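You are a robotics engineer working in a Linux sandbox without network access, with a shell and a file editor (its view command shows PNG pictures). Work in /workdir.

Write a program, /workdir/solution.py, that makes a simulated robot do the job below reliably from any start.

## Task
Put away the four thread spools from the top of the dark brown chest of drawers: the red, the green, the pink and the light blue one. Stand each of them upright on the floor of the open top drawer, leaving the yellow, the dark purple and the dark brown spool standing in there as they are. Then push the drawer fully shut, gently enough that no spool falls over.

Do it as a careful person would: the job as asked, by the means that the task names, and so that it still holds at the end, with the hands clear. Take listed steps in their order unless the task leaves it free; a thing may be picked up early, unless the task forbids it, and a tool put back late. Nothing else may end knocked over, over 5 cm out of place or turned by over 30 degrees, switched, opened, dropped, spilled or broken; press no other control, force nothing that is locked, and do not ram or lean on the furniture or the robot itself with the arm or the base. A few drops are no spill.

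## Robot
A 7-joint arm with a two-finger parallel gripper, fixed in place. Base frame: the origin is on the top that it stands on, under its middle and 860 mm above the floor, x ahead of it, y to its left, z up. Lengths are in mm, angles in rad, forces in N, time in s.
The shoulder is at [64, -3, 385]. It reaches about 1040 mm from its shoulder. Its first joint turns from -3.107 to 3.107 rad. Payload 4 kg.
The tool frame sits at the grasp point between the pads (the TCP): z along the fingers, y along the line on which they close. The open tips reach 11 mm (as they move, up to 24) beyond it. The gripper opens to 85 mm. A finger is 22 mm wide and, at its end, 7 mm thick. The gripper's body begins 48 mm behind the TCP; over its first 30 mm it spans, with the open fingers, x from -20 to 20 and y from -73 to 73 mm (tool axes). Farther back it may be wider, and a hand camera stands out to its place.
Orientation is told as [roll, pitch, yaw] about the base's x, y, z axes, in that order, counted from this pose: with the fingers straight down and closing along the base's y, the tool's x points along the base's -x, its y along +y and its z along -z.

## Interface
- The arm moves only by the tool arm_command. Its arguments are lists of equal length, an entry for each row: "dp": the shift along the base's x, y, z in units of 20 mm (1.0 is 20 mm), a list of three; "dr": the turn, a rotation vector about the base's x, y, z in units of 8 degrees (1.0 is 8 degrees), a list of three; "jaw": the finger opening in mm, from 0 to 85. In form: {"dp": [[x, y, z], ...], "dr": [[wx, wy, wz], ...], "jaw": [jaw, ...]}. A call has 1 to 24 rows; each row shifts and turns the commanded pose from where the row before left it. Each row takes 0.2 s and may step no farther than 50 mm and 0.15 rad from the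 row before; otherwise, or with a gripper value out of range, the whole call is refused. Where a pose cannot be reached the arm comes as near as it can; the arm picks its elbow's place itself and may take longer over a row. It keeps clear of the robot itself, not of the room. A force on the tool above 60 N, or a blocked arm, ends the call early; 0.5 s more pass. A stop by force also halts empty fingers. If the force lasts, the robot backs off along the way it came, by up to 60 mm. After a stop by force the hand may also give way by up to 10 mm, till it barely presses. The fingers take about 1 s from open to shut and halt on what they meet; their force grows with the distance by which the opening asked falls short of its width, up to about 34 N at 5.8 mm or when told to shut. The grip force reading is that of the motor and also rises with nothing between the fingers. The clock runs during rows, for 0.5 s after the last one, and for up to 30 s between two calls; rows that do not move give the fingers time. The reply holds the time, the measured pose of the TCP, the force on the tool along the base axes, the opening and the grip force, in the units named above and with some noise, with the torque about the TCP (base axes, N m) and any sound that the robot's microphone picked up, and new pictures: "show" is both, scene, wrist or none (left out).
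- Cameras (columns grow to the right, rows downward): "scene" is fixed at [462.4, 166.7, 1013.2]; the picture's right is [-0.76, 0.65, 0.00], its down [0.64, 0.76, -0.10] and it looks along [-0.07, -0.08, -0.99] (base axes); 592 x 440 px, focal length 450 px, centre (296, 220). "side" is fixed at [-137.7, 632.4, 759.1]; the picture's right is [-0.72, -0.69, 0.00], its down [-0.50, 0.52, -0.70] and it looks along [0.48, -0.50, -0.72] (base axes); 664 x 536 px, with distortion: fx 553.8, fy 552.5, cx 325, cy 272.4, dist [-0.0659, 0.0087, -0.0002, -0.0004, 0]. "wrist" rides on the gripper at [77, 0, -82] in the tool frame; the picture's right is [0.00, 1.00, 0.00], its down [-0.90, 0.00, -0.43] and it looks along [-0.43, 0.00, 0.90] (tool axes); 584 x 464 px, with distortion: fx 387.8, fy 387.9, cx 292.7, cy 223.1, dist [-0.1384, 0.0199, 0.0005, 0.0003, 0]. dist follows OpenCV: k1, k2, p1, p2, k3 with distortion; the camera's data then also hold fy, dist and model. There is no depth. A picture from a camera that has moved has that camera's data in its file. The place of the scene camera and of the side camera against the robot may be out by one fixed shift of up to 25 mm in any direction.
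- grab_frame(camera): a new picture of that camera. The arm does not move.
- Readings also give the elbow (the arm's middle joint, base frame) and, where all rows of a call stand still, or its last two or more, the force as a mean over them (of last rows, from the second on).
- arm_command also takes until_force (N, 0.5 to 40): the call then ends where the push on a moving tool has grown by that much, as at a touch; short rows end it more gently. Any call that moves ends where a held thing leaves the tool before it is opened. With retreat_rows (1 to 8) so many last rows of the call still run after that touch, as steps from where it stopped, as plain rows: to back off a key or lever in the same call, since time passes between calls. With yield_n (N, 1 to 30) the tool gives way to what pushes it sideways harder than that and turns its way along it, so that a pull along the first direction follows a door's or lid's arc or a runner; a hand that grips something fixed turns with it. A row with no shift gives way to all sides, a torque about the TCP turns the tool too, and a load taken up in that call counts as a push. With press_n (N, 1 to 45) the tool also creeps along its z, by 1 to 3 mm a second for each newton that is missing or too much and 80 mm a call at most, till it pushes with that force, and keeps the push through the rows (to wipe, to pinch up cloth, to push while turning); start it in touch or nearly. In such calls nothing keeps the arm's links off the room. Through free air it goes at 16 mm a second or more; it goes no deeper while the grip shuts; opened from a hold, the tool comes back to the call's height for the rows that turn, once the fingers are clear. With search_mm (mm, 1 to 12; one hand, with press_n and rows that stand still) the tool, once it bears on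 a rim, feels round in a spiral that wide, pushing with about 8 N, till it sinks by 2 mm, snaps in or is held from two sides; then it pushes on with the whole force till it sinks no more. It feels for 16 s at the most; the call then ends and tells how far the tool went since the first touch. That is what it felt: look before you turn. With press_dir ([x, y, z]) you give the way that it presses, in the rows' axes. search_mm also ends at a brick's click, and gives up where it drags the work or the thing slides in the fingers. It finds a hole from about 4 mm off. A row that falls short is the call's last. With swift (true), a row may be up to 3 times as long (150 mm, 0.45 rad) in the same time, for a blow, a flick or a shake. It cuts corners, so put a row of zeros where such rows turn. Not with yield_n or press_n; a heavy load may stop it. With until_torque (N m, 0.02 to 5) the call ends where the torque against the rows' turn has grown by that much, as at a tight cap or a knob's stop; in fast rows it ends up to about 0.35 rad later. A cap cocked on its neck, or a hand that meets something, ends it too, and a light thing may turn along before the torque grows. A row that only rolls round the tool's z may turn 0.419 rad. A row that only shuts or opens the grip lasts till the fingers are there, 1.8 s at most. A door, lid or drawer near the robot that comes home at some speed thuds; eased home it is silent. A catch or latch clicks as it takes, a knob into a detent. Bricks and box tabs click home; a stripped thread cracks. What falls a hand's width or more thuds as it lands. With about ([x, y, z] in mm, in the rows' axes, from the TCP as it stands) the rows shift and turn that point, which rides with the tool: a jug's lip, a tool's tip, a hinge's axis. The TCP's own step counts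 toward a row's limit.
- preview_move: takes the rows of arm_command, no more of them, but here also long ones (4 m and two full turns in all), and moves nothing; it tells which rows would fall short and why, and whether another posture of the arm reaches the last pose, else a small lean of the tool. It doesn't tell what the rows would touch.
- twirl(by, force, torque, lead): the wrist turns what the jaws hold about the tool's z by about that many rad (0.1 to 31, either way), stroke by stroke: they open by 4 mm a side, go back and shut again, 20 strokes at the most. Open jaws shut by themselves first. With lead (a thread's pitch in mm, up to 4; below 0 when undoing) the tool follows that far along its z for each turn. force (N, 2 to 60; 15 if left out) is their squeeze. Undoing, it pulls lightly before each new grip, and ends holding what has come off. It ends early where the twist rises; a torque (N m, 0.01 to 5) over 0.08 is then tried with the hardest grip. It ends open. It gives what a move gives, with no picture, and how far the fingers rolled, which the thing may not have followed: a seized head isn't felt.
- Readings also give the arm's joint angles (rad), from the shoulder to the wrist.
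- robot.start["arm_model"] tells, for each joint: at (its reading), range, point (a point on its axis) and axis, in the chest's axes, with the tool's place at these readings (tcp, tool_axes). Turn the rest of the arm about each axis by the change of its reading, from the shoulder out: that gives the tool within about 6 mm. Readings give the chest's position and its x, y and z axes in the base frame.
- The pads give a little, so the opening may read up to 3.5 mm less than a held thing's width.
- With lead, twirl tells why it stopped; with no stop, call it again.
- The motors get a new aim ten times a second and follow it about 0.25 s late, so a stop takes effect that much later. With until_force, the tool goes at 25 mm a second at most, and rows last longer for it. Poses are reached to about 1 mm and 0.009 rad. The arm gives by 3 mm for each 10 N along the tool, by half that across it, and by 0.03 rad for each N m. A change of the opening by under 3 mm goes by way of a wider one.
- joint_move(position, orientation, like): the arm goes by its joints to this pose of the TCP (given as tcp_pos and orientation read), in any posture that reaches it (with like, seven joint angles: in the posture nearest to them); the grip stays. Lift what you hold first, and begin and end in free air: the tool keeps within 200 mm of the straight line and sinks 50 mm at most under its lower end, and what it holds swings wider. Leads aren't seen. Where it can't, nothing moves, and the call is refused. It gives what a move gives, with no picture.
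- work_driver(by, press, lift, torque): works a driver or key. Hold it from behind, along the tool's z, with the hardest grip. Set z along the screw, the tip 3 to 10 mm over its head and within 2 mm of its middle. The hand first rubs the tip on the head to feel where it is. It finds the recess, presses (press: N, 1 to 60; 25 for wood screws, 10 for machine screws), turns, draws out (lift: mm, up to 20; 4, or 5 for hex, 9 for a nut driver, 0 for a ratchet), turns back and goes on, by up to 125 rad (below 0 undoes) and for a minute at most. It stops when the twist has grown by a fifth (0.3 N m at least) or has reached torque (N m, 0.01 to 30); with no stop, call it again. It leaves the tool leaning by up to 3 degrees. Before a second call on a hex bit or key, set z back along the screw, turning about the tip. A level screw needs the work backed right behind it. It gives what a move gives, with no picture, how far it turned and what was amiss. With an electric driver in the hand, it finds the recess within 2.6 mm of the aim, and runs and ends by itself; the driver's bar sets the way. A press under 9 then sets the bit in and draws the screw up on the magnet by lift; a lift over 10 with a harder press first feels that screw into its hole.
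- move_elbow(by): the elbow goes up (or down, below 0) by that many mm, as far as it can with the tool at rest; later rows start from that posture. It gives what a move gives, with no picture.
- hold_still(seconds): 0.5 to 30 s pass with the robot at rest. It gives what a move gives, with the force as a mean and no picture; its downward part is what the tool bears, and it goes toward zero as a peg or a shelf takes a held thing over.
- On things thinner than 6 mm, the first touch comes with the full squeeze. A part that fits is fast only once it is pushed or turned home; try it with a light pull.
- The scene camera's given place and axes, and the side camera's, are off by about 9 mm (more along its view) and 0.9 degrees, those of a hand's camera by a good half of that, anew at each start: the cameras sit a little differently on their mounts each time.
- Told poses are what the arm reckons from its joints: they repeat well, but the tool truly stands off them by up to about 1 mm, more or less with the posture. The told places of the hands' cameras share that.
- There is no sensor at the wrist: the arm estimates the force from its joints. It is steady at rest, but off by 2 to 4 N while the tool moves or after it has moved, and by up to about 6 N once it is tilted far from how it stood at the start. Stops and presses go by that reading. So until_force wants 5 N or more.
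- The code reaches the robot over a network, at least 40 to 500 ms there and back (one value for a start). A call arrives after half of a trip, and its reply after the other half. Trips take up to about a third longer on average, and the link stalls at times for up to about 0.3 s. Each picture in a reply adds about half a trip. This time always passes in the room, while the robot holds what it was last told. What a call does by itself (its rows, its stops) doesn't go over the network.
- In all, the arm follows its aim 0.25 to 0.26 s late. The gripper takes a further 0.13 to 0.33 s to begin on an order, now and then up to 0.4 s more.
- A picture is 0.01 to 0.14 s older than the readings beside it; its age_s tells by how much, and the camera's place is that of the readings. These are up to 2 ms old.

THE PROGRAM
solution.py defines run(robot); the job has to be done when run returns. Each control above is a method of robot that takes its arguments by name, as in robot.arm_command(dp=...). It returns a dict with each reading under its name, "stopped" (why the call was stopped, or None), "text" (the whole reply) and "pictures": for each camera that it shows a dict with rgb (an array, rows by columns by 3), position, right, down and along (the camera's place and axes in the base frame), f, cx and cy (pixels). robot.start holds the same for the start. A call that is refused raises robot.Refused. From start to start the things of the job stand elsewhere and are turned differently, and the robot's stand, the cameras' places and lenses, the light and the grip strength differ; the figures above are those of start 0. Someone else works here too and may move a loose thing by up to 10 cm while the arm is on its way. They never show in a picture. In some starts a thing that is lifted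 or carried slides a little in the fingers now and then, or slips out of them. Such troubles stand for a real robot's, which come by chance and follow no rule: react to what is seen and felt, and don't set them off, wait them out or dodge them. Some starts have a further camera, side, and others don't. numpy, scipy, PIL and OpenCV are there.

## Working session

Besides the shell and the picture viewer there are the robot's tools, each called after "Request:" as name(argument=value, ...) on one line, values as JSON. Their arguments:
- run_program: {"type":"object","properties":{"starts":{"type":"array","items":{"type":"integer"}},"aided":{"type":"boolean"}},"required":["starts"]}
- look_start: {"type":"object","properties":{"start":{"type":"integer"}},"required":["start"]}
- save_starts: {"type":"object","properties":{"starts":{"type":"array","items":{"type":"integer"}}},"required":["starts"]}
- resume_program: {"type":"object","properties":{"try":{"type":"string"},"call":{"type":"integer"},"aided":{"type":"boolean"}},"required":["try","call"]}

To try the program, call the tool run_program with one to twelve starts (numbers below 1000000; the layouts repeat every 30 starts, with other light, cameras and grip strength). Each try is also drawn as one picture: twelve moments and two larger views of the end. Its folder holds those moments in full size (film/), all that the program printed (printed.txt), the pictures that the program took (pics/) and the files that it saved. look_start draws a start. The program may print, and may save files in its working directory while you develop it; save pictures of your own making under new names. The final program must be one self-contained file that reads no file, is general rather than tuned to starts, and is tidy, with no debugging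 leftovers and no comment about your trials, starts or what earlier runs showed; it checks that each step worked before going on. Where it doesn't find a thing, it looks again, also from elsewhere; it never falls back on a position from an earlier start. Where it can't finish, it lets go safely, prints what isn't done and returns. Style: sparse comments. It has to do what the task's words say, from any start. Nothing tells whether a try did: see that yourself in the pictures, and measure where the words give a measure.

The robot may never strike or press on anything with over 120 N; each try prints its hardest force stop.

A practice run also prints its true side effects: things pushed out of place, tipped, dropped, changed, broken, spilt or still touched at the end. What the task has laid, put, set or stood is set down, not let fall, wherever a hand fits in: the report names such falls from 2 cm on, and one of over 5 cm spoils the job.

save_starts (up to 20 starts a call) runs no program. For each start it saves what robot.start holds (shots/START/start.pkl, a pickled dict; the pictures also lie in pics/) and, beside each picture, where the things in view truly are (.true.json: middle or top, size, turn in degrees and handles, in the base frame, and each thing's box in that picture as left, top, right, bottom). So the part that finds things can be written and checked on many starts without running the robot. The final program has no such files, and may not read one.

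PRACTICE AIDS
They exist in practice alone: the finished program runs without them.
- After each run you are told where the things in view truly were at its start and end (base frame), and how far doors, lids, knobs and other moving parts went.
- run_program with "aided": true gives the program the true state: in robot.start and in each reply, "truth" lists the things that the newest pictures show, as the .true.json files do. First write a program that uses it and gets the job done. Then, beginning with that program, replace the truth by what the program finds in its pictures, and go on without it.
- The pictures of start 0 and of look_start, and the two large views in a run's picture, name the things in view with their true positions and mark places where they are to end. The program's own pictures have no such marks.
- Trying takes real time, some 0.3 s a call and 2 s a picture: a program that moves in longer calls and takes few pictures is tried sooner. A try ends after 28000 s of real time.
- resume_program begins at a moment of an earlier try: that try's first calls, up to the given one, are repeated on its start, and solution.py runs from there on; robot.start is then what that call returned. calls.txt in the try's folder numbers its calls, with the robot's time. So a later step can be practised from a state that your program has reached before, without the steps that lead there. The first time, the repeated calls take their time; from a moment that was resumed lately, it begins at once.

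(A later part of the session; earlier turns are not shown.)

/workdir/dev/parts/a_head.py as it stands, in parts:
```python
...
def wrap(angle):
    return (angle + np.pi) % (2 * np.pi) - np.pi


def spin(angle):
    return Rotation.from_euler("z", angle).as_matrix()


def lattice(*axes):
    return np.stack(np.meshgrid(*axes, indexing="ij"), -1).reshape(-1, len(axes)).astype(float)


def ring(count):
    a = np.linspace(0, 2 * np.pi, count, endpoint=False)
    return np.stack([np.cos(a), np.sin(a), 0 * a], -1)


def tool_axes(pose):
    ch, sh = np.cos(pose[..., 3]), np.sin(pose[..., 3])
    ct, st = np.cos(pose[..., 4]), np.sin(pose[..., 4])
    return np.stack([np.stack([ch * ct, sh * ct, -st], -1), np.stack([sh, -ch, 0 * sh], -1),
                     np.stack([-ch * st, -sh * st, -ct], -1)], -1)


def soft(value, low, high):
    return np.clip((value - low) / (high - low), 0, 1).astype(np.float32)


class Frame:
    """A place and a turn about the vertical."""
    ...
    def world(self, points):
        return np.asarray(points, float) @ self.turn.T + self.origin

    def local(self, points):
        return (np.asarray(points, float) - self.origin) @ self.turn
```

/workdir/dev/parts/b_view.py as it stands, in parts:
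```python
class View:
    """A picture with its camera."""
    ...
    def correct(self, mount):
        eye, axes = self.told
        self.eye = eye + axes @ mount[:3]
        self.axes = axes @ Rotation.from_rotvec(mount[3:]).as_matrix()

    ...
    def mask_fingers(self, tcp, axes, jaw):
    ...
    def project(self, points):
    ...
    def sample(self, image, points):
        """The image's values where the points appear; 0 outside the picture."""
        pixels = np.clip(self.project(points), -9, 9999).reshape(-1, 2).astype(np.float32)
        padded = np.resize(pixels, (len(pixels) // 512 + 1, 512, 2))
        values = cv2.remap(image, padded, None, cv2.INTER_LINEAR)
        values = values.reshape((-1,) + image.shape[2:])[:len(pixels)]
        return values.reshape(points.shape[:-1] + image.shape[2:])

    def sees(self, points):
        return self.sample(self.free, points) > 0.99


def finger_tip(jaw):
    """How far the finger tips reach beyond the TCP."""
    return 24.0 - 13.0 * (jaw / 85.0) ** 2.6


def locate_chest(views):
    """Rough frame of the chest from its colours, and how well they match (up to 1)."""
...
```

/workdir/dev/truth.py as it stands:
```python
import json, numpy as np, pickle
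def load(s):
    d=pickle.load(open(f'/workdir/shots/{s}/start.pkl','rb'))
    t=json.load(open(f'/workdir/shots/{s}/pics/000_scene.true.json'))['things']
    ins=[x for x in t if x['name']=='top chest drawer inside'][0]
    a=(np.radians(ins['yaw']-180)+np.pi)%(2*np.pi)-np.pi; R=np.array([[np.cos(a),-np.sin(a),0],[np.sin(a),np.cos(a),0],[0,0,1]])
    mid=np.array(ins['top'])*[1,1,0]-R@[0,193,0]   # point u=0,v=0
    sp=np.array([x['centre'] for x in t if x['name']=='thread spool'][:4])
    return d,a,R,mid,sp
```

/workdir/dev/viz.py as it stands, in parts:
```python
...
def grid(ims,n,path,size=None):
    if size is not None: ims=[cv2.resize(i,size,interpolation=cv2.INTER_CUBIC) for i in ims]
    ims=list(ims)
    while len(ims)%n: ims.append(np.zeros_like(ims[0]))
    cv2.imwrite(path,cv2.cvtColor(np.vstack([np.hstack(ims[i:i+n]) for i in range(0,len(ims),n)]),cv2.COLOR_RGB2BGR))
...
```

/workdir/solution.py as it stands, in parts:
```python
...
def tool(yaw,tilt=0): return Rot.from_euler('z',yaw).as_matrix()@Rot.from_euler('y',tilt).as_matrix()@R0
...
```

```bash
cd /workdir; cat > dev/parts/d_room.py <<'E'
class Spool:
    def __init__(self, centre, axis=UP, colour=None):
        self.centre, self.axis, self.colour = np.array(centre, float), np.array(axis, float), colour

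    @property
    def upright(self):
        return abs(self.axis[2]) > 0.7

    @property
    def inside(self):
        return self.centre[2] < 0

    @property
    def ground(self):
        return FLOOR if self.inside else 0.0


def corner_distance(*gaps):
    """Signed distance to a solid, from the signed gaps to its square sides."""
    outside = np.sqrt(sum(np.maximum(gap, 0) ** 2 for gap in gaps))
    return outside + np.minimum(np.maximum.reduce(gaps), 0)


def box_distance(xyz, *spans):
    return corner_distance(*(np.maximum(a - c, c - b) for c, (a, b) in zip(xyz, spans)))


def components(points):
    return np.ascontiguousarray(np.moveaxis(points, -1, 0), np.float32)


def hand_spheres(jaw):
    """Rows of (x, y, z, radius) in the tool frame; the first twelve are the pads."""
    tip, half = finger_tip(jaw), jaw / 2
    pads = [(x, s * (half + 6.5), tip - back, 7.5)
            for x in (-5, 5) for s in (-1, 1) for back in (6, 19, 32)]
    links = [(x, s * y, z, 13.5) for x in (-7, 7) for s in (-1, 1)
             for y, z in ((half + 16, tip - 42), (half / 2 + 37, tip / 2 - 59), (55, -76))]
    palm = [(0, y, z, 23) for y in (-24, 0, 24) for z in (-68, -92)]
    body = [(0, 0, z, 42) for z in (-122, -145, -170, -200, -230)] + [(0, 0, -270, 50), (0, 0, -310, 60)]
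    extras = [(85, 0, -96, 26), (55, 0, -116, 12), (-42, 0, -93, 20), (-42, 0, -110, 20),
              (66, -33, -152, 19), (66, 0, -152, 19), (66, 33, -152, 19)]
    return np.array(pads + links + palm + body + extras, float)


class Room:
    """What stands around the hand."""

    def __init__(self, chest):
        self.chest, self.out, self.kettle, self.spools = chest, 300.0, None, []

    def furniture_distance(self, points, lift=0.0):
        """With lift, the top and the drawer's floor count as that much lower."""
        u, v, z = components(self.chest.local(points))
        at, raised = (np.abs(u), v, z), (np.abs(u), v, z + np.float32(lift))
        face = self.out + FRONT_SHUT
        back, front = face - 382, face - FRONT_THICK
        return np.minimum.reduce([
            box_distance((at[0], v, np.where(z > 0, raised[2], z)),
                         (-1e3, HALF_LENGTH), (-DEPTH, 0), (-SLAB, 0)),
            box_distance(raised, (-1e3, 440), (back, front), (-900, FLOOR)),
            box_distance(at, (-1e3, 452), (front, face), (-250, FRONT_TOP)),
            box_distance(at, (-1e3, 440), (front - 10, front), (-250, WALL_TOP)),
            box_distance(at, (HALF_INSIDE, 440), (back, front), (-250, WALL_TOP)),
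            box_distance(at, (-1e3, 452), (-DEPTH, back), (-900, -SLAB)),
            box_distance(at, (430, 452), (-DEPTH, -30), (-900, -SLAB)),
            box_distance(at, (222, 258), (face, face + 30), (-155, -119)),
            v + DEPTH - 35])

    def kettle_distance(self, points):
        if self.kettle is None:
            return np.full(points.shape[:-1], 1e3, np.float32)
        x, y, z = at = components(self.kettle.local(points))
        radial = np.hypot(x, y)
        switch = 0.5 * x - 0.866 * y, 0.866 * x + 0.5 * y, z
        return np.minimum.reduce([
            corner_distance(radial - 82 + 0.095 * z, z - 222, -z),
            corner_distance(radial - 90, z - 24, -z),
            box_distance(at, (-28, 2), (-15, 15), (200, 239)),
            box_distance(at, (60, 142), (-13, 13), (46, 208)),
            box_distance(at, (-90, -50), (-22, 22), (175, 214)),
            box_distance(switch, (80, 132), (-16, 16), (28, 48))])

    def distance(self, points, lift=0.0, ignore=None):
        x, y, z = at = components(points)
        gaps = [self.furniture_distance(points, lift), self.kettle_distance(points),
                box_distance(at, (-120, 130), (-125, 215), (0, 102)),
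                corner_distance(np.hypot(x - 60, y) - 65, z - 450), np.hypot(x + 60, y - 165) - 45]
        for spool in self.spools:
            if spool is not ignore:
                offset = at - np.float32(spool.centre).reshape((3,) + (1,) * x.ndim)
                along = np.tensordot(np.float32(spool.axis), offset, 1)
                radial = np.sqrt(np.maximum((offset ** 2).sum(0) - along ** 2, 0))
                gaps.append(corner_distance(radial - RADIUS, np.abs(along) - HEIGHT / 2))
        return np.minimum.reduce(gaps)

    def clearance(self, poses, jaw, held=None, ignore=None):
        """Gap between the hand, with the spool that it holds, and the rest, for each pose."""
        spheres = hand_spheres(jaw)
        lift = np.where(np.arange(len(spheres)) < 24, 28.0, 0.0)
        if held is not None:
            load = [np.r_[held.centre + s * held.axis, 17] for s in (-12, 0, 12)]
            spheres, lift = np.vstack([spheres] + load), np.r_[lift, [28.0] * 3]
        points = poses[..., None, :3] + spheres[:, :3] @ np.swapaxes(tool_axes(poses), -1, -2)
        return (self.distance(points, lift, ignore) - spheres[:, 3]).min(-1)

    def in_sight(self, view, points):
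        """Which points are in the picture and not behind furniture or the kettle."""
        way = view.eye - points
        way /= np.linalg.norm(way, axis=-1, keepdims=True)
        steps = np.arange(10, 380, 12.0)[:, None]
        line = points[..., None, :] + way[..., None, :] * steps
        gap = np.minimum(self.furniture_distance(line), self.kettle_distance(line))
        past = steps[:, 0] > np.linalg.norm(view.eye - points, axis=-1)[..., None]
        return view.sees(points) & ((gap > 0) | past).all(-1)


E
cat > dev/parts/e_arm.py <<'E'
def densify(path, step=12.0):
    """Poses along a path, spaced so that no part of the hand jumps far."""
    parts = [path[:1]]
    for a, b in zip(path, path[1:]):
        count = int(stride(a, b) / step) + 1
        parts.append(np.linspace(a, b, count + 1)[1:])
    return np.vstack(parts)


def stride(a, b):
    d = np.abs(np.asarray(b) - a)
    return np.maximum.reduce([np.linalg.norm(d[..., :3], axis=-1), 110 * d[..., 3], 260 * d[..., 4]])


class Arm:
    """The arm's kinematics and its moves."""

    def __init__(self, robot):
        self.robot, self.reading, self.jaw = robot, robot.start, robot.start["grip_width"]
        model = robot.start["arm_model"]
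        turn, shift = np.array(robot.start["chest axes"]).T, np.array(robot.start["chest position"])
        self.zero, self.limits = np.array(model["at"]), np.array(model["range"])
        self.pivots = np.array(model["point"]) @ turn.T + shift
        self.hinges = np.array(model["axis"]) @ turn.T
        self.hinges /= np.linalg.norm(self.hinges, axis=1, keepdims=True)
        self.tool = (turn @ model["tcp"] + shift,
                     Rotation.from_matrix(turn @ np.array(model["tool_axes"]).T).as_matrix())

    @property
    def joints(self):
        return np.array(self.reading["joint angles"])

    @property
    def axes(self):
        return Rotation.from_euler("xyz", self.reading["orientation"]).as_matrix() @ LEVEL

    @property
    def pose(self):
        axes = self.axes
        heading = np.arctan2(axes[0, 1], -axes[1, 1])
        return np.r_[self.reading["tcp_pos"], heading, np.arctan2(-axes[2, 0], -axes[2, 2])]

    def forward(self, joints):
        turns = Rotation.from_rotvec(self.hinges * (joints - self.zero)[:, None]).as_matrix()
        turn, shift, pivots, hinges = np.eye(3), np.zeros(3), [], []
        for pivot, hinge, step in zip(self.pivots, self.hinges, turns):
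            pivots.append(turn @ pivot + shift)
            hinges.append(turn @ hinge)
            turn = turn @ step
            shift = pivots[-1] - turn @ pivot
        return turn @ self.tool[0] + shift, turn @ self.tool[1], np.array(pivots), np.array(hinges)

    def solve(self, joints, pose, rounds, elbow_up=False):
        """Joints for a pose by least motion, as the arm takes them, and what is left over."""
        goal = tool_axes(pose)
        for _ in range(rounds):
            tcp, axes, pivots, hinges = self.forward(joints)
            error = np.r_[pose[:3] - tcp, 300 * Rotation.from_matrix(goal @ axes.T).as_rotvec()]
            if np.linalg.norm(error) < 1.5:
                break
            jacobian = np.vstack([np.cross(hinges, tcp - pivots).T, 300 * hinges.T])
            jacobian[:, 2] *= not elbow_up
            step = jacobian.T @ np.linalg.solve(jacobian @ jacobian.T + 25 * np.eye(6), error)
            joints = joints + step * min(1, 0.4 / np.abs(step).max())
        return joints, np.linalg.norm(error), pivots

    def posture(self, pose):
        bearing = np.arctan2(pose[1], pose[0] - self.pivots[0, 0])
        guess = np.array([bearing, 0.6, 0, 1.5, 0, 1.0, wrap(pose[3] - bearing)])
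        return self.solve(guess, pose, 60, elbow_up=True)[0]

    def within_reach(self, poses):
        wrist = poses[..., :3] - 310 * tool_axes(poses)[..., 2]
        far = np.linalg.norm(wrist - self.pivots[1], axis=-1)
        return (far > 262) & (far < 722) & (np.hypot(*(wrist - self.pivots[1]).T[:2]).T > 200)

    def track(self, joints, path, room):
        """The joints at the end of a path, or None if the arm cannot follow it freely."""
        links = []
        for pose in densify(path, 30.0):
            joints, error, pivots = self.solve(joints, pose, 5)
            spare = np.minimum(joints - self.limits[:, 0], self.limits[:, 1] - joints)
            if error > 1.5 or spare.min() < 0.06:
                return None
            links.append(np.linspace(pivots[3], pivots[5], 6))
        return joints if room.distance(np.array(links)).min() > 65 else None

    def rows(self, path, speed):
        """Command rows along a path of poses, easing in and out of each leg."""
        poses = []
        for a, b in zip(path, path[1:]):
            length = max(stride(a, b), 240 * abs(b[3] - a[3]) * speed / 150)
            if length > 0.3:
                count = int(np.ceil(length / (0.2 * speed))) + 2 * (length > 0.1 * speed)
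                pace = np.minimum(np.minimum(np.arange(count), np.arange(count)[::-1]) + 1, 3)
                poses += [a + (b - a) * part for part in np.cumsum(pace) / pace.sum()]
        poses = np.array(poses or [path[-1]])
        axes = np.concatenate([self.axes[None], tool_axes(poses)])
        shifts = np.diff(np.vstack([self.pose[:3], poses[:, :3]]), axis=0) / 20
        turns = Rotation.from_matrix(axes[1:] @ np.swapaxes(axes[:-1], 1, 2)).as_rotvec()
        return shifts, turns / np.radians(8)

    def follow(self, path, speed=150.0, **options):
        """Go along a path that begins at the present pose; tells whether it got to the end."""
        shifts, turns = self.rows(np.array(path), speed)
        for part in np.array_split(np.arange(len(shifts)), -(-len(shifts) // 24)):
            self.reading = self.robot.arm_command(dp=shifts[part].tolist(), dr=turns[part].tolist(),
                                                  jaw=[self.jaw] * len(part), **options)
            if self.reading["stopped"]:
                return False
        return np.linalg.norm(self.pose[:3] - path[-1][:3]) < 6

    def move(self, goal, speed=150.0, **options):
        start, goal = self.pose, np.array(goal, float)
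        goal[3] = start[3] + wrap(goal[3] - start[3])
        return self.follow([start, goal], speed, **options)

    def shift(self, by, speed=150.0, **options):
        return self.move(self.pose + np.r_[by, 0, 0], speed, **options)

    def set_jaw(self, jaw):
        self.jaw = float(jaw)
        self.reading = self.robot.arm_command(dp=[[0, 0, 0]], dr=[[0, 0, 0]], jaw=[self.jaw])

    def swing_to(self, pose):
        """Go by the joints to the elbow-up posture of a pose in free air."""
        angles = Rotation.from_matrix(tool_axes(pose) @ LEVEL).as_euler("xyz")
        self.reading = self.robot.joint_move(position=pose[:3].tolist(), orientation=angles.tolist(),
                                             like=self.posture(pose).tolist())


E
cat > dev/rec.py <<'E'


import pickle as _pickle, traceback as _tb
_run = run
class _Rec:
    def __init__(s, robot):
        s.r = robot; s.start = robot.start; s.Refused = robot.Refused; s.log = [('start', {}, s.pack(robot.start))]; s.tag=None
    def pack(s, r):
        r = dict(r)
        r['pictures'] = {k: dict(v, rgb=cv2.imencode('.png', v['rgb'])[1]) for k, v in (r.get('pictures') or {}).items()}
        return r
    def __getattr__(s, name):
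        def call(**kw):
            r = getattr(s.r, name)(**kw); s.log.append((name, kw, s.pack(r)))
            if r.get('stopped') and 'changed by as much' not in r['stopped']: print('   [call %d %s stopped: %s]' % (len(s.log)-1, name, r['stopped']))
            return r
        return call
def run(robot):
    rec = _Rec(robot)
    try: _run(rec)
    except Exception: print(_tb.format_exc())
    _pickle.dump(rec.log, open('log.pkl', 'wb'))
E
cat > dev/e3.py <<'E'
LOOKOUTS=[(30,150,0.35,-0.45,330),(10,-150,1.6,-0.45,370),(370,-170,0,-0.5,330),(230,20,1.57,-0.2,350),(240,170,-0.6,-0.4,300),(-40,170,-1.2,-0.3,300)]
def run(robot):
    arm=Arm(robot); chest,q=locate_chest([View(robot.start['pictures']['scene'])]); room=Room(chest)
    arm.set_jaw(85)
    p=arm.pose; p[2]=380; arm.move(p)
    hub=np.r_[chest.world([30,110,380]),0,0]
    b=lambda p:np.arctan2(p[1],p[0]-60)
    hub[3]=p[3]+b(hub)-b(p); print(arm.follow([p,hub]))
    hub[3]=chest.yaw; arm.swing_to(hub)
    for u,v,h,t,z in LOOKOUTS:
        g=np.r_[chest.world([u,v,z]),chest.yaw+h,t]; s=arm.pose; g[3]=s[3]+wrap(g[3]-s[3])
        q=arm.track(arm.joints,np.array([s,g]),room)
        if q is None: print('no way',u,v); continue
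        ok=arm.move(g); print(ok,np.abs(q-arm.joints).max().round(2),arm.joints,arm.reading['time'])
        robot.grab_frame(camera='wrist')
        if abs(arm.joints[2])>.4:
            arm.reading=robot.move_elbow(by=200); print('  elbow',arm.joints,arm.reading['time'],arm.reading['stopped'])
E
cat dev/parts/{a,b,d,e}_*.py dev/e3.py dev/rec.py > solution.py
```

```text
(no output)
```

Request:
run_program(starts=[6,5,29])

```text
start 6: the program ran to its end; ended at 40 s after 19 calls; force stops 0; side effects: none; picture: runs/006_start6/film.png
truly, at the start (base frame, mm): thread spool middle [339.0, 43.0, 23.0], turned -83.0 degrees; top chest drawer inside top [350.0, 193.0, -217.0], turned 180.0 degrees; thread spool middle [442.0, -111.0, 23.0], turned 111.0 degrees; thread spool middle [461.0, 12.0, 23.0], turned 113.0 degrees; thread spool middle [332.0, 91.0, 23.0], turned -111.0 degrees; top chest drawer middle [350.0, 256.0, -169.0], slid to 300.0 (shut 0.0, open 343.0); kettle lid middle [614.0, -121.0, 215.0], turned to -0.0 degrees (shut 0.0, open 82.0); kettle middle [586.0, -120.0, 114.0], turned 180.0 degrees; kettle base plug middle [420.0, -338.0, 140.0], turned 180.0 degrees; kettle base cord middle [478.0, -286.0, 23.0]; kettle base middle [618.0, -120.0, 12.0], turned 180.0 degrees; kettle switch middle [562.0, -24.0, 38.0], turned to 0.0 degrees (shut 0.0, open 14.0); desk lamp plug middle [270.0, -338.0, 140.0], turned 180.0 degrees; desk lamp cord middle [198.0, -226.0, 38.0]
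truly, at the end (base frame, mm): thread spool middle [339.0, 43.0, 23.0], turned -83.0 degrees; top chest drawer inside top [350.0, 193.0, -217.0], turned 180.0 degrees; thread spool middle [442.0, -111.0, 23.0], turned 111.0 degrees; thread spool middle [461.0, 12.0, 23.0], turned 113.0 degrees; thread spool middle [332.0, 91.0, 23.0], turned -111.0 degrees; top chest drawer middle [350.0, 256.0, -169.0], slid to 300.0 (shut 0.0, open 343.0)
truly, parts that move: top chest drawer slides from 0 (shut) to 343 (open) mm: 300 at the start, 300 to 300 on the way, 300 at the end; kettle lid turns from 0 (shut) to 82 (open) degrees: -0 at the start, -0 to -0 on the way, -0 at the end; kettle switch turns from 0 (shut) to 14 (open) degrees: 0 at the start, 0 to 0 on the way, 0 at the end
True
True 0.01 [ 0.675  0.168 -0.072  2.054  0.36   0.538 -0.665] 16.4
True 0.65 [-0.86   0.297 -0.492  1.778 -0.288  1.295  2.084] 20.8
  elbow [-0.859  0.297 -0.49   1.778 -0.288  1.295  2.08 ] 22.0 None
True 0.0 [-0.044  0.668  0.127  1.274 -0.215  0.717  0.251] 25.7
True 0.0 [-0.049  0.682 -0.34   1.117  0.014  1.326  1.351] 29.7
True 0.01 [ 0.86   0.782  0.475  1.168  0.031  1.077 -1.154] 34.6
  elbow [ 0.785  0.764  0.319  1.162  0.161  1.084 -1.236] 36.1 None
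True 0.01 [ 1.267  0.468  0.45   1.7    0.079  1.161 -2.084] 39.2
  elbow [ 1.265  0.469  0.449  1.698  0.077  1.162 -2.082] 40.4 None

start 5: the program ran to its end; ended at 38 s after 16 calls; force stops 0; side effects: none; picture: runs/006_start5/film.png
truly, at the start (base frame, mm): thread spool middle [330.0, 261.0, 23.0], turned -103.0 degrees; top chest drawer inside top [111.0, 384.0, -217.0], turned -135.0 degrees; thread spool middle [175.0, 208.0, 23.0], turned 129.0 degrees; thread spool middle [542.0, 581.0, 23.0], turned -21.0 degrees; thread spool middle [234.0, 281.0, 23.0], turned 16.0 degrees; top chest drawer middle [66.0, 429.0, -169.0], slid to 300.0 (shut 0.0, open 343.0); kettle switch middle [414.0, 381.0, 38.0], turned to 0.0 degrees (shut 0.0, open 14.0); kettle lid middle [520.0, 349.0, 215.0], turned to -0.0 degrees (shut 0.0, open 82.0); kettle middle [500.0, 330.0, 114.0], turned -135.0 degrees
truly, at the end (base frame, mm): thread spool middle [330.0, 261.0, 23.0], turned -103.0 degrees; top chest drawer inside top [111.0, 384.0, -217.0], turned -135.0 degrees; thread spool middle [175.0, 208.0, 23.0], turned 129.0 degrees; thread spool middle [542.0, 581.0, 23.0], turned -21.0 degrees; thread spool middle [234.0, 281.0, 23.0], turned 16.0 degrees; top chest drawer middle [66.0, 429.0, -169.0], slid to 300.0 (shut 0.0, open 343.0); kettle switch middle [414.0, 381.0, 38.0], turned to 0.0 degrees (shut 0.0, open 14.0); kettle lid middle [520.0, 349.0, 215.0], turned to -0.0 degrees (shut 0.0, open 82.0)
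truly, parts that move: top chest drawer slides from 0 (shut) to 343 (open) mm: 300 at the start, 300 to 300 on the way, 300 at the end; kettle switch turns from 0 (shut) to 14 (open) degrees: 0 at the start, 0 to 0 on the way, 0 at the end; kettle lid turns from 0 (shut) to 82 (open) degrees: -0 at the start, -0 to -0 on the way, -0 at the end
True
True 0.07 [ 1.532  0.267 -0.082  1.92   0.412  0.59  -0.77 ] 15.5
True 1.04 [-0.396  0.56  -1.29   1.777  0.089  1.182  1.504] 20.0
  elbow [ 0.119  0.278 -0.428  1.791 -0.337  1.246  1.972] 23.1 None
True 0.02 [ 0.88   0.707  0.215  1.211 -0.236  0.744  0.176] 26.9
True 0.02 [ 0.89   0.738 -0.234  0.986 -0.031  1.375  1.299] 31.2
True 0.01 [ 1.686  0.915  0.555  0.918 -0.059  1.229 -1.159] 36.4
  elbow [ 1.651  0.901  0.456  0.92   0.026  1.223 -1.201] 38.1 None
no way -40 170

start 29: the program ran to its end; ended at 38 s after 19 calls; force stops 0; side effects: none; picture: runs/006_start29/film.png
truly, at the start (base frame, mm): thread spool middle [331.0, -221.0, 23.0], turned -5.0 degrees; top chest drawer inside top [384.0, -111.0, -217.0], turned 135.0 degrees; thread spool middle [238.0, -250.0, 23.0], turned 69.0 degrees; thread spool middle [572.0, -527.0, 23.0], turned -153.0 degrees; thread spool middle [177.0, -262.0, 23.0], turned 93.0 degrees; top chest drawer middle [429.0, -66.0, -169.0], slid to 300.0 (shut 0.0, open 343.0); kettle lid middle [349.0, -520.0, 215.0], turned to -0.0 degrees (shut 0.0, open 82.0); kettle middle [330.0, -500.0, 114.0], turned 135.0 degrees; kettle switch middle [381.0, -414.0, 38.0], turned to 0.0 degrees (shut 0.0, open 14.0); kettle base plug middle [58.0, -536.0, 140.0], turned 135.0 degrees; kettle base middle [352.0, -522.0, 12.0], turned 135.0 degrees;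 desk lamp plug middle [-48.0, -430.0, 140.0], turned 135.0 degrees; kettle base cord middle [136.0, -540.0, 23.0]; desk lamp cord middle [-20.0, -300.0, 38.0]
truly, at the end (base frame, mm): thread spool middle [331.0, -221.0, 23.0], turned -5.0 degrees; top chest drawer inside top [384.0, -111.0, -217.0], turned 135.0 degrees; thread spool middle [238.0, -250.0, 23.0], turned 69.0 degrees; thread spool middle [572.0, -527.0, 23.0], turned -153.0 degrees; thread spool middle [177.0, -262.0, 23.0], turned 93.0 degrees; top chest drawer middle [429.0, -66.0, -169.0], slid to 300.0 (shut 0.0, open 343.0)
truly, parts that move: top chest drawer slides from 0 (shut) to 343 (open) mm: 300 at the start, 300 to 300 on the way, 300 at the end; kettle lid turns from 0 (shut) to 82 (open) degrees: -0 at the start, -0 to -0 on the way, -0 at the end; kettle switch turns from 0 (shut) to 14 (open) degrees: 0 at the start, 0 to 0 on the way, 0 at the end
True
True 0.01 [-0.155  0.079 -0.077  2.161  0.328  0.503 -0.609] 13.8
True 0.05 [-0.96   0.26   0.508  1.817 -0.468  1.433  2.428] 18.2
  elbow [-0.958  0.258  0.508  1.817 -0.468  1.431  2.424] 19.2 None
True 0.01 [-0.534  0.717  0.791  1.367 -0.864  0.864  0.747] 22.9
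  elbow [-0.815  0.634  0.26   1.353 -0.396  0.705  0.452] 24.9 None
True 0.01 [-0.806  0.602 -0.162  1.23  -0.108  1.297  1.485] 28.5
True 0.01 [ 0.173  0.726  0.646  1.339 -0.072  0.993 -1.054] 33.2
  elbow [-0.051  0.672  0.222  1.33   0.271  1.011 -1.3  ] 35.0 None
True 0.02 [ 0.421  0.372  0.337  1.833  0.162  1.112 -2.162] 37.9
```

```bash
cd /workdir; cat > dev/logs.py <<'E'
import pickle, cv2, numpy as np
def load(path):
    L=pickle.load(open(path+'/log.pkl','rb'))
    for n,kw,r in L:
        for p in r['pictures'].values(): p['rgb']=cv2.imdecode(p['rgb'],1)
    return L
def wrist(L):
    out=[];last=None
    for i,(n,kw,r) in enumerate(L):
        if 'tcp_pos' in r: last=r
        if 'wrist' in r['pictures'] and i: out.append((i,r['pictures']['wrist'],last))
    return out
E
python3 - <<'E'
import sys; sys.path.insert(0,'dev')
import logs,viz
ims=[]
for s in (6,29): ims+=[p['rgb'] for i,p,r in logs.wrist(logs.load(f'runs/006_start{s}'))]
viz.grid(ims,6,'m1.png',(330,262))
E
```

```text
(no output)
```

View /workdir/m1.png

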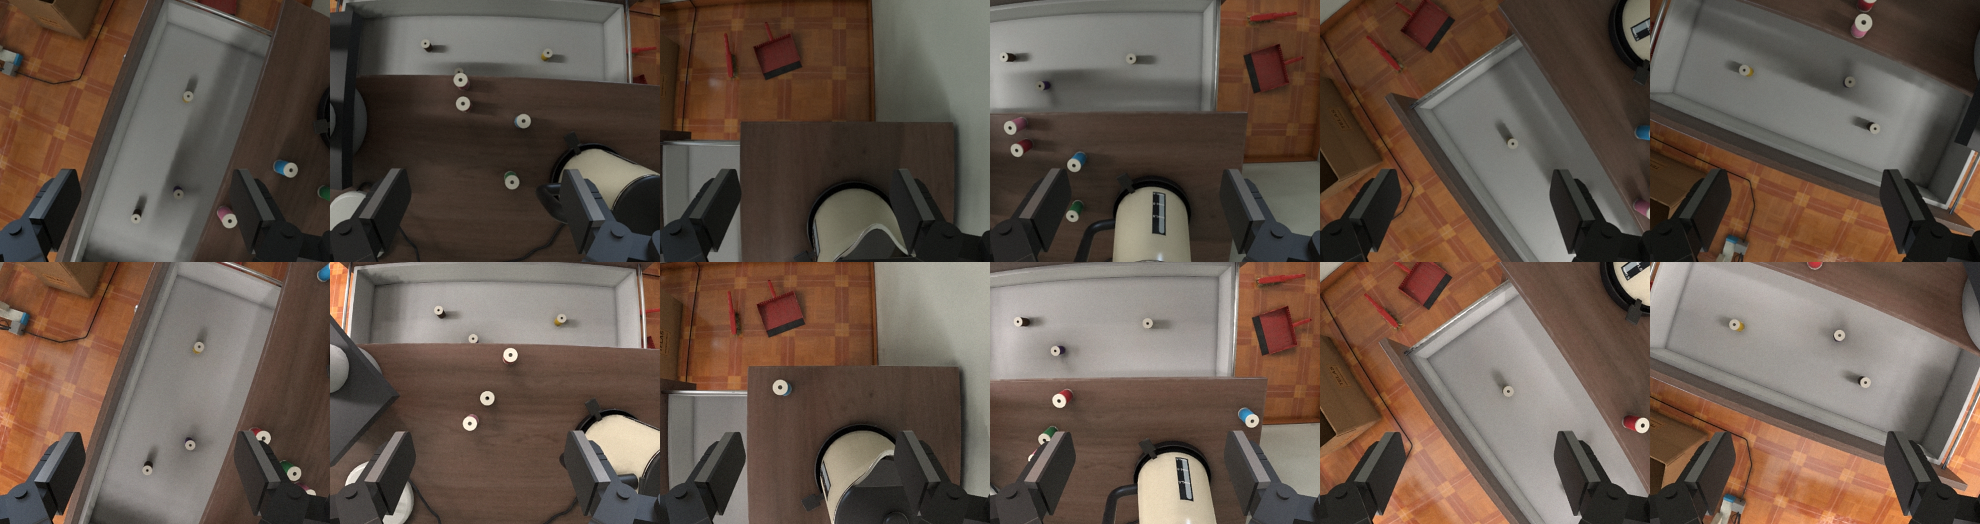

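```bash
cd /workdir; cat > dev/parts/f_see.py <<'E'
def sideways(axis):
    """Two unit vectors square to an axis and to each other."""
    first = np.cross(axis, [1.0, 0, 0] if abs(axis[0]) < 0.8 else [0, 1.0, 0])
    first /= np.linalg.norm(first)
    return np.array([first, np.cross(axis, first)])


def end_face(view, centre, axis=UP):
    """The middle of the bore, if a spool's end face lies about there; else None."""
    flat = ring(32)[:, :2]
    basis = sideways(axis)
    spokes, radii = flat @ basis, np.arange(0, 8, 0.2)
    for _ in range(3):
        profile = view.sample(view.light, centre + spokes[:, None] * radii[:, None])
        rise = np.exp(profile[:, 4:]) - np.exp(profile[:, :-4])
        weight = np.maximum(rise - 0.5 * rise.max(1, keepdims=True), 0) + 1e-9
        edge = weight @ radii[2:-2] / weight.sum(1)
        design, trust = np.c_[flat, np.ones(len(flat))], np.ones(len(flat))
        for _ in range(4):
            fit = np.linalg.lstsq(design * trust[:, None], edge * trust, rcond=None)[0]
            trust = 1 / np.hypot(1, (design @ fit - edge) / 0.3)
        centre = centre + fit[:2] @ basis
    disc = centre + spokes[:, None] * np.array([1.5, 6.5, 9, 11.5, 17.5])[:, None]
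    colours = view.sample(view.log, disc)
    light = colours.mean(2)
    face = np.median(colours[:, 1:4], (0, 1))
    good = (2.9 < fit[2] < 4.9 and np.mean(trust > 0.5) > 0.6
            and view.sees(disc[:, :4]).mean() > 0.9
            and face.mean() - np.median(light[:, 0]) > 0.22
            and np.mean(np.abs(light[:, 1:4] - face.mean()) < 0.25) > 0.88
            and -0.1 < face[0] - face[2] < 0.35
            and np.mean(np.linalg.norm(colours[:, 4] - colours[:, 3], axis=1) > 0.07) > 0.6)
    return centre if good else None


def thread_points(view, spool):
    """Points on the thread that the camera sees past the nearer flange."""
    axis = spool.axis * np.sign(spool.axis @ (view.eye - spool.centre))
    spokes = np.repeat(ring(36)[:, :2] @ sideways(axis), 9, axis=0)
    along = np.tile(np.linspace(-16, 16, 9), 36)[:, None]
    points = spool.centre + 12.8 * spokes + along * axis
    way = view.eye - points
    way /= np.linalg.norm(way, axis=1, keepdims=True)
    at_flange = points + way * (19.5 - along) / np.maximum(way @ axis, 0.01)[:, None]
    clear = np.linalg.norm(at_flange - spool.centre - 19.5 * axis, axis=1) > RADIUS + 3
    return points[clear & ((spokes * way).sum(1) > 0.15) & view.sees(points)]


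def thread_colour(view, spool):
    points = thread_points(view, spool)
    if len(points) < 10:
        return None
    chroma = np.median(view.sample(view.chroma, points), 0)
    misses = {name: np.linalg.norm(chroma - tone) / np.linalg.norm(tone)
              for name, tone in THREADS.items()}
    name = min(misses, key=misses.get)
    return name if misses[name] < 0.5 else None


def standing_spools(view, chest):
    """The upright spools in a picture, on the top and in the drawer."""
    pattern = soft(np.hypot(*np.mgrid[-9:10, -9:10]), BORE - 1, BORE + 1)
    found = []
    for ground, span in ((0.0, (-DEPTH - 20, 70)), (FLOOR, (-130, 330))):
        us, vs = np.arange(-540, 540), np.arange(*span)
        plane = chest.world(lattice(us, vs, [ground + HEIGHT])).reshape(len(us), len(vs), 3)
        match = cv2.matchTemplate(view.sample(view.light, plane), pattern, cv2.TM_CCOEFF_NORMED)
        peaks = (match > 0.62) & (match == cv2.dilate(match, np.ones((15, 15))))
        for centre in plane[9:-9, 9:-9][peaks & (view.sample(view.free, plane[9:-9, 9:-9]) > 0.99)]:
            centre = end_face(view, centre)
            if centre is not None:
                spool = Spool(centre - UP * HEIGHT / 2)
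                spool.colour = thread_colour(view, spool)
                found.append(spool)
    return found


def calibrate(views, chest):
    """The hand camera's shift and turn on its mount, from spools seen from several sides."""
    tops, sightings = [], []
    for index, view in enumerate(views):
        for spool in standing_spools(view, chest):
            top = spool.centre + UP * HEIGHT / 2
            near = [i for i, other in enumerate(tops) if np.linalg.norm(other - top) < 30]
            if not near:
                tops.append(top)
            sightings.append((index, near[0] if near else len(tops) - 1,
                              view.rays(view.project(top))[0] @ view.axes))
    if len(sightings) <= len(tops):
        return np.zeros(6)
    which, seen, rays = (np.array(column) for column in zip(*sightings))
    eyes, axes = (np.array(column) for column in zip(*(view.told for view in views)))
    tops, count = np.array(tops), 6 + 3 * len(views)
    spread = np.r_[[4.0] * 3, [0.008] * 3, [0.0025] * (count - 6)]

    def misfit(x):
        mount, wobble = np.split(x[:count] * spread, [6])
        turned = axes @ Rotation.from_rotvec(mount[3:] + wobble.reshape(-1, 3)).as_matrix()
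        way = np.einsum("nij,nj->ni", turned[which], rays)
        eye, top = (eyes + axes @ mount[:3])[which], tops[seen]
        hit = eye + way * ((top[:, 2] - eye[:, 2]) / way[:, 2])[:, None]
        miss = ((hit - top)[:, :2] - x[count:].reshape(-1, 2)[seen]).ravel() / 0.4
        return np.r_[np.sign(miss) * np.sqrt(4 * np.log1p(miss ** 2 / 4)), x[:count]]

    return least_squares(misfit, np.zeros(count + 2 * len(tops))).x[:6] * spread[:6]


def edge_offset(view, middle, normal, reach):
    """Where dark wood gives way to something lighter or of another hue, along a normal."""
    offsets = np.arange(-reach - 6, reach + 7.0)
    strip = np.linspace(-20, 20, 9)[:, None, None] * np.cross(UP, normal)
    points = middle + strip + offsets[:, None] * normal
    seen = view.sees(points).all(0)
    light, warmth = (np.median(view.sample(image, points), 0) for image in (view.light, view.warmth))
    kernel = np.r_[np.linspace(0.4, 1, 6), 0, -np.linspace(1, 0.4, 6)] / 4.2
    step = np.convolve(light, kernel, "valid") + np.abs(np.convolve(warmth, kernel, "valid"))
    inner = np.convolve(warmth, np.maximum(-kernel, 0), "valid")
    step *= (np.convolve(~seen, np.ones(13), "valid") == 0) & (inner > 0.15) & (inner < 0.62)
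    return offsets[6:-6][step.argmax()] if step.max() > 0.3 else None


def refine_chest(views, chest):
    """The chest's frame fitted to the front edge and the ends of its top."""
    edges = [((u, 0.0), (0, 1)) for u in range(-360, 400, 45)]
    edges += [((s * HALF_LENGTH, v), (s, 0)) for s in (-1, 1) for v in range(-390, -40, 45)]
    for reach in (75, 25, 8):
        points, normals, places = [], [], []
        for view in views:
            for place, normal in edges:
                place, normal = np.r_[place, 0.0], np.r_[normal, 0.0]
                if (chest.local(view.eye) - place) @ normal > 0:
                    place[2] = -SLAB
                offset = edge_offset(view, chest.world(place), chest.turn @ normal, reach)
                if offset is not None:
                    points.append(chest.world(place + offset * normal))
                    normals.append(normal)
                    places.append(place)
        if not points:
            return None

        def misfit(x):
            return ((Frame(*x).local(points) - places) * normals).sum(1)

        x = np.r_[chest.origin[:2], chest.yaw]
        for loss in ("soft_l1", "cauchy"):
            x = least_squares(misfit, x, loss=loss, f_scale=2, x_scale=[1, 1, 0.003]).x
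        chest = Frame(*x)
    support = np.abs(normals)[np.abs(misfit(x)) < 4].sum(0)
    return chest if support[0] >= 4 and support[1] >= 10 else None


def drawer_opening(views, chest):
    """How far the drawer stands out, from the top edge of its front; None if not seen."""
    found = []
    for view in views:
        for u in range(-360, 400, 45):
            middle = chest.world([u, 230 + FRONT_SHUT, FRONT_TOP])
            offset = edge_offset(view, middle, chest.turn[:, 1], 125)
            if offset is not None and chest.local(view.eye)[1] < 230 + offset:
                beyond = middle + np.outer(offset + np.arange(6, 30), chest.turn[:, 1])
                if np.median(view.sample(view.warmth, beyond)) > 0.6:
                    found.append(230 + offset)
    return float(np.median(found)) if len(found) >= 4 else None


def locate_kettle(views, chest):
    """The kettle's frame, x along its handle, from its black parts; None if there is none."""
    blacks = [soft(view.warmth, 0.24, 0.12) * soft(view.light, 4.6, 4.3) * view.free for view in views]

    def blackness(points, normals=None):
        total, weight = 0, 0
        for view, black in zip(views, blacks):
            seen = view.sample(view.free, points)
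            if normals is not None:
                seen = seen * (((view.eye - points) * normals).sum(-1) > 0)
            total = total + (view.sample(black, points) * (seen > 0)).sum(-1)
            weight = weight + seen.sum(-1)
        return total / (weight + 0.3 * points.shape[-2])

    spokes = ring(24)
    lid = np.vstack([spokes * 56, spokes[::2] * 30]) + UP * 214
    centres = chest.world(lattice(np.arange(-200, 420, 12), np.arange(-380, -50, 12), [0]))
    for step in (3, 1, 0):
        at = centres[:, None]
        score = (blackness(at + lid) - blackness(at + spokes * 72 + UP * 212)
                 + blackness(at + spokes * 85 + UP * 20, spokes) - blackness(at + spokes * 97, spokes))
        centre = centres[score.argmax()]
        centres = centre + step * lattice(range(-4, 5), range(-4, 5), [0])
    if score.max() < 0.6:
        return None
    parts = np.array([(100, 0, 196), (115, 0, 190), (124, 0, 165), (126, 0, 130), (127, 0, 95),
                      (112, 0, 62), (55, -95, 42), (60, -104, 42)])
    yaws = np.radians(np.arange(0, 360, 2))

    def turned(extra):
        return blackness(centre + parts @ np.swapaxes(spin(yaws + extra), 1, 2))

    score = turned(0) - (turned(0.2) + turned(-0.2)) / 2
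    return Frame(*centre[:2], yaws[np.convolve(np.tile(score, 3), np.ones(5), "same")[180:360].argmax()])


E
cat > dev/t_survey.py <<'E'
import sys,time,glob; sys.path.insert(0,'/workdir/dev')
exec(''.join(open(f).read() for f in sorted(glob.glob('dev/parts/[a-f]_*.py'))))
import truth,logs
def mkview(p,r):
    v=View(p); v.mask_fingers(np.array(r['tcp_pos']),Rotation.from_euler('xyz',r['orientation']).as_matrix()@LEVEL,r['grip_width']); return v
if __name__=='__main__':
  for path in sys.argv[1:]:
    s=int(path.split('start')[1]); d,a,R,mid,sp=truth.load(s%30); o=mid+R@[0,110,0]; T=Frame(*o[:2],a)
    S=np.vstack([sp,T.world([[210,123,-195],[-60,53,-195],[-170,143,-195]])]); names=['red','green','light blue','pink','yellow','dark purple','dark brown']
    L=logs.load(path); t=time.time()
    chest,_=locate_chest([View(L[0][2]['pictures']['scene'])])
    V=[mkview(p,r) for i,p,r in logs.wrist(L)][:6]
    m=calibrate(V,chest)
    for v in V: v.correct(m)
    chest=refine_chest(V,chest); out=drawer_opening(V,chest); k=locate_kettle(V,chest)
    print(path,'mount',m[:3].round(1),m[3:].round(4),'chest',T.local(chest.origin)[:2].round(1),round(wrap(chest.yaw-a),4),'out',out,'kettle',(T.local(k.origin)-[268,-230,0])[:2].round(1),round(wrap(k.yaw-a-np.pi),2),'t',round(time.time()-t,1))
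    for v in V:
        o=[]
        for x in standing_spools(v,chest):
            i=np.linalg.norm(S-x.centre,axis=1).argmin(); P=thread_points(v,x)
            o.append('%d:%s%s%s'%(i,(x.centre-S[i])[:2].round(1),'' if x.colour==names[i] else x.colour,np.median(v.sample(v.chroma,P),0).round(2) if len(P)>9 else ''))
        print('    ',*o)
E
python3 dev/t_survey.py runs/006_start*
```

```text
runs/006_start29 mount [ 3.8  0.1 -2. ] [ 0.0084 -0.0032  0.0066] chest [ 6.3 -0.7] 0.0011 out 301.0 kettle [0.9 0.6] -0.02 t 2.2
     6:[ 1.3 -3.3]None[ 0.16 -0.12] 5:[ 1.5 -3. ]None[0.18 0.22] 4:[ 1.5 -2.6]None[ 0.18 -0.53]
     3:[ 1.2 -2.9]None 1:[ 0.4 -2.9]None 0:[ 0.5 -2. ]None 6:[-90.2 211.7]None[ 0.04 -0.06] 6:[ 0.4 -3.5]None[ 0.19 -0.15] 5:[ 0.5 -3. ]dark brown[ 0.23 -0.12] 4:[ 0.7 -2.1]None[ 0.21 -0.74]
     2:[ 0.8 -2. ]None[-0.32  0.13]
     0:[ 0.6 -2.4][0.96 0.02] 6:[ 0.6 -4. ][ 0.23 -0.17] 5:[ 0.9 -3.4]None[0.25 0.34] 4:[ 0.5 -2.8]None
     0:[ 0.6 -2. ][1.06 0.06] 4:[ 0.9 -2.6]None 4:[292.2 -56.5]None[ 0.04 -0.03]
     6:[ 1.  -2.9]None[ 0.13 -0.09] 5:[ 1.2 -2.5]None 4:[ 1.  -1.9]None[ 0.21 -0.77]
runs/006_start5 mount [ 0.7  4.9 -3.2] [ 0.0007 -0.0016 -0.0011] chest [8.1 1.1] -0.0009 out 300.0 kettle [ 2.3 -2.3] -0.05 t 1.7
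     6:[3.6 4.6][ 0.21 -0.23] 5:[2.9 4.3]None[0.21 0.16] 4:[2.4 3. ]None[ 0.19 -0.46]
     1:[2.8 4.5]None[-0.18 -0.34] 3:[2.1 3.7]None 0:[1.6 3.9]None 6:[4.4 3.2][ 0.21 -0.21] 5:[3.3 3.2]dark brown[ 0.27 -0.21] 4:[2.7 1.2]None[ 0.22 -0.7 ]
     2:[3.8 2.4]None
     1:[2.7 6.4][-0.48 -0.44] 6:[4.5 5.3][ 0.24 -0.25] 5:[3.3 5. ]None[0.25 0.26] 4:[3.  3.5]None
     4:[3.  2.2]None
runs/006_start6 mount [ 5.8 -0.7 -2.4] [0.0052 0.0019 0.0013] chest [ 5.8 -0.1] -0.0017 out 302.0 kettle [ 4.4 -4.5] -0.03 t 2.0
     3:[ 1.1 -0.2][0.48 0.17] 6:[ 1.1 -0.4]None[ 0.15 -0.15] 5:[ 0.9 -0. ]None[0.15 0.26] 4:[0.6 0. ]None
     3:[ 0.9 -0.4][0.41 0.05] 0:[ 1.  -0.2]None 1:[0.8 0.1]None[-0.36 -0.29] 2:[ 0.7 -0.1]None 6:[ 1.2 -0.6]None[ 0.15 -0.16] 4:[ 0.3 -0.5]None[ 0.17 -0.72]
    
     3:[1.7 0. ][0.48 0.15] 0:[1.6 0.1][0.9  0.06] 6:[ 2.1 -0.4][ 0.18 -0.19] 5:[1.8 0. ]None[0.21 0.38] 4:[1.4 0. ]None
     4:[ 1.3 -0.1]None
     3:[ 1.2 -0. ][0.47 0.16] 6:[ 1.1 -0.4]None[ 0.11 -0.13] 5:[ 1.1 -0.1]None 4:[ 0.7 -0.2][ 0.17 -0.8 ]
```

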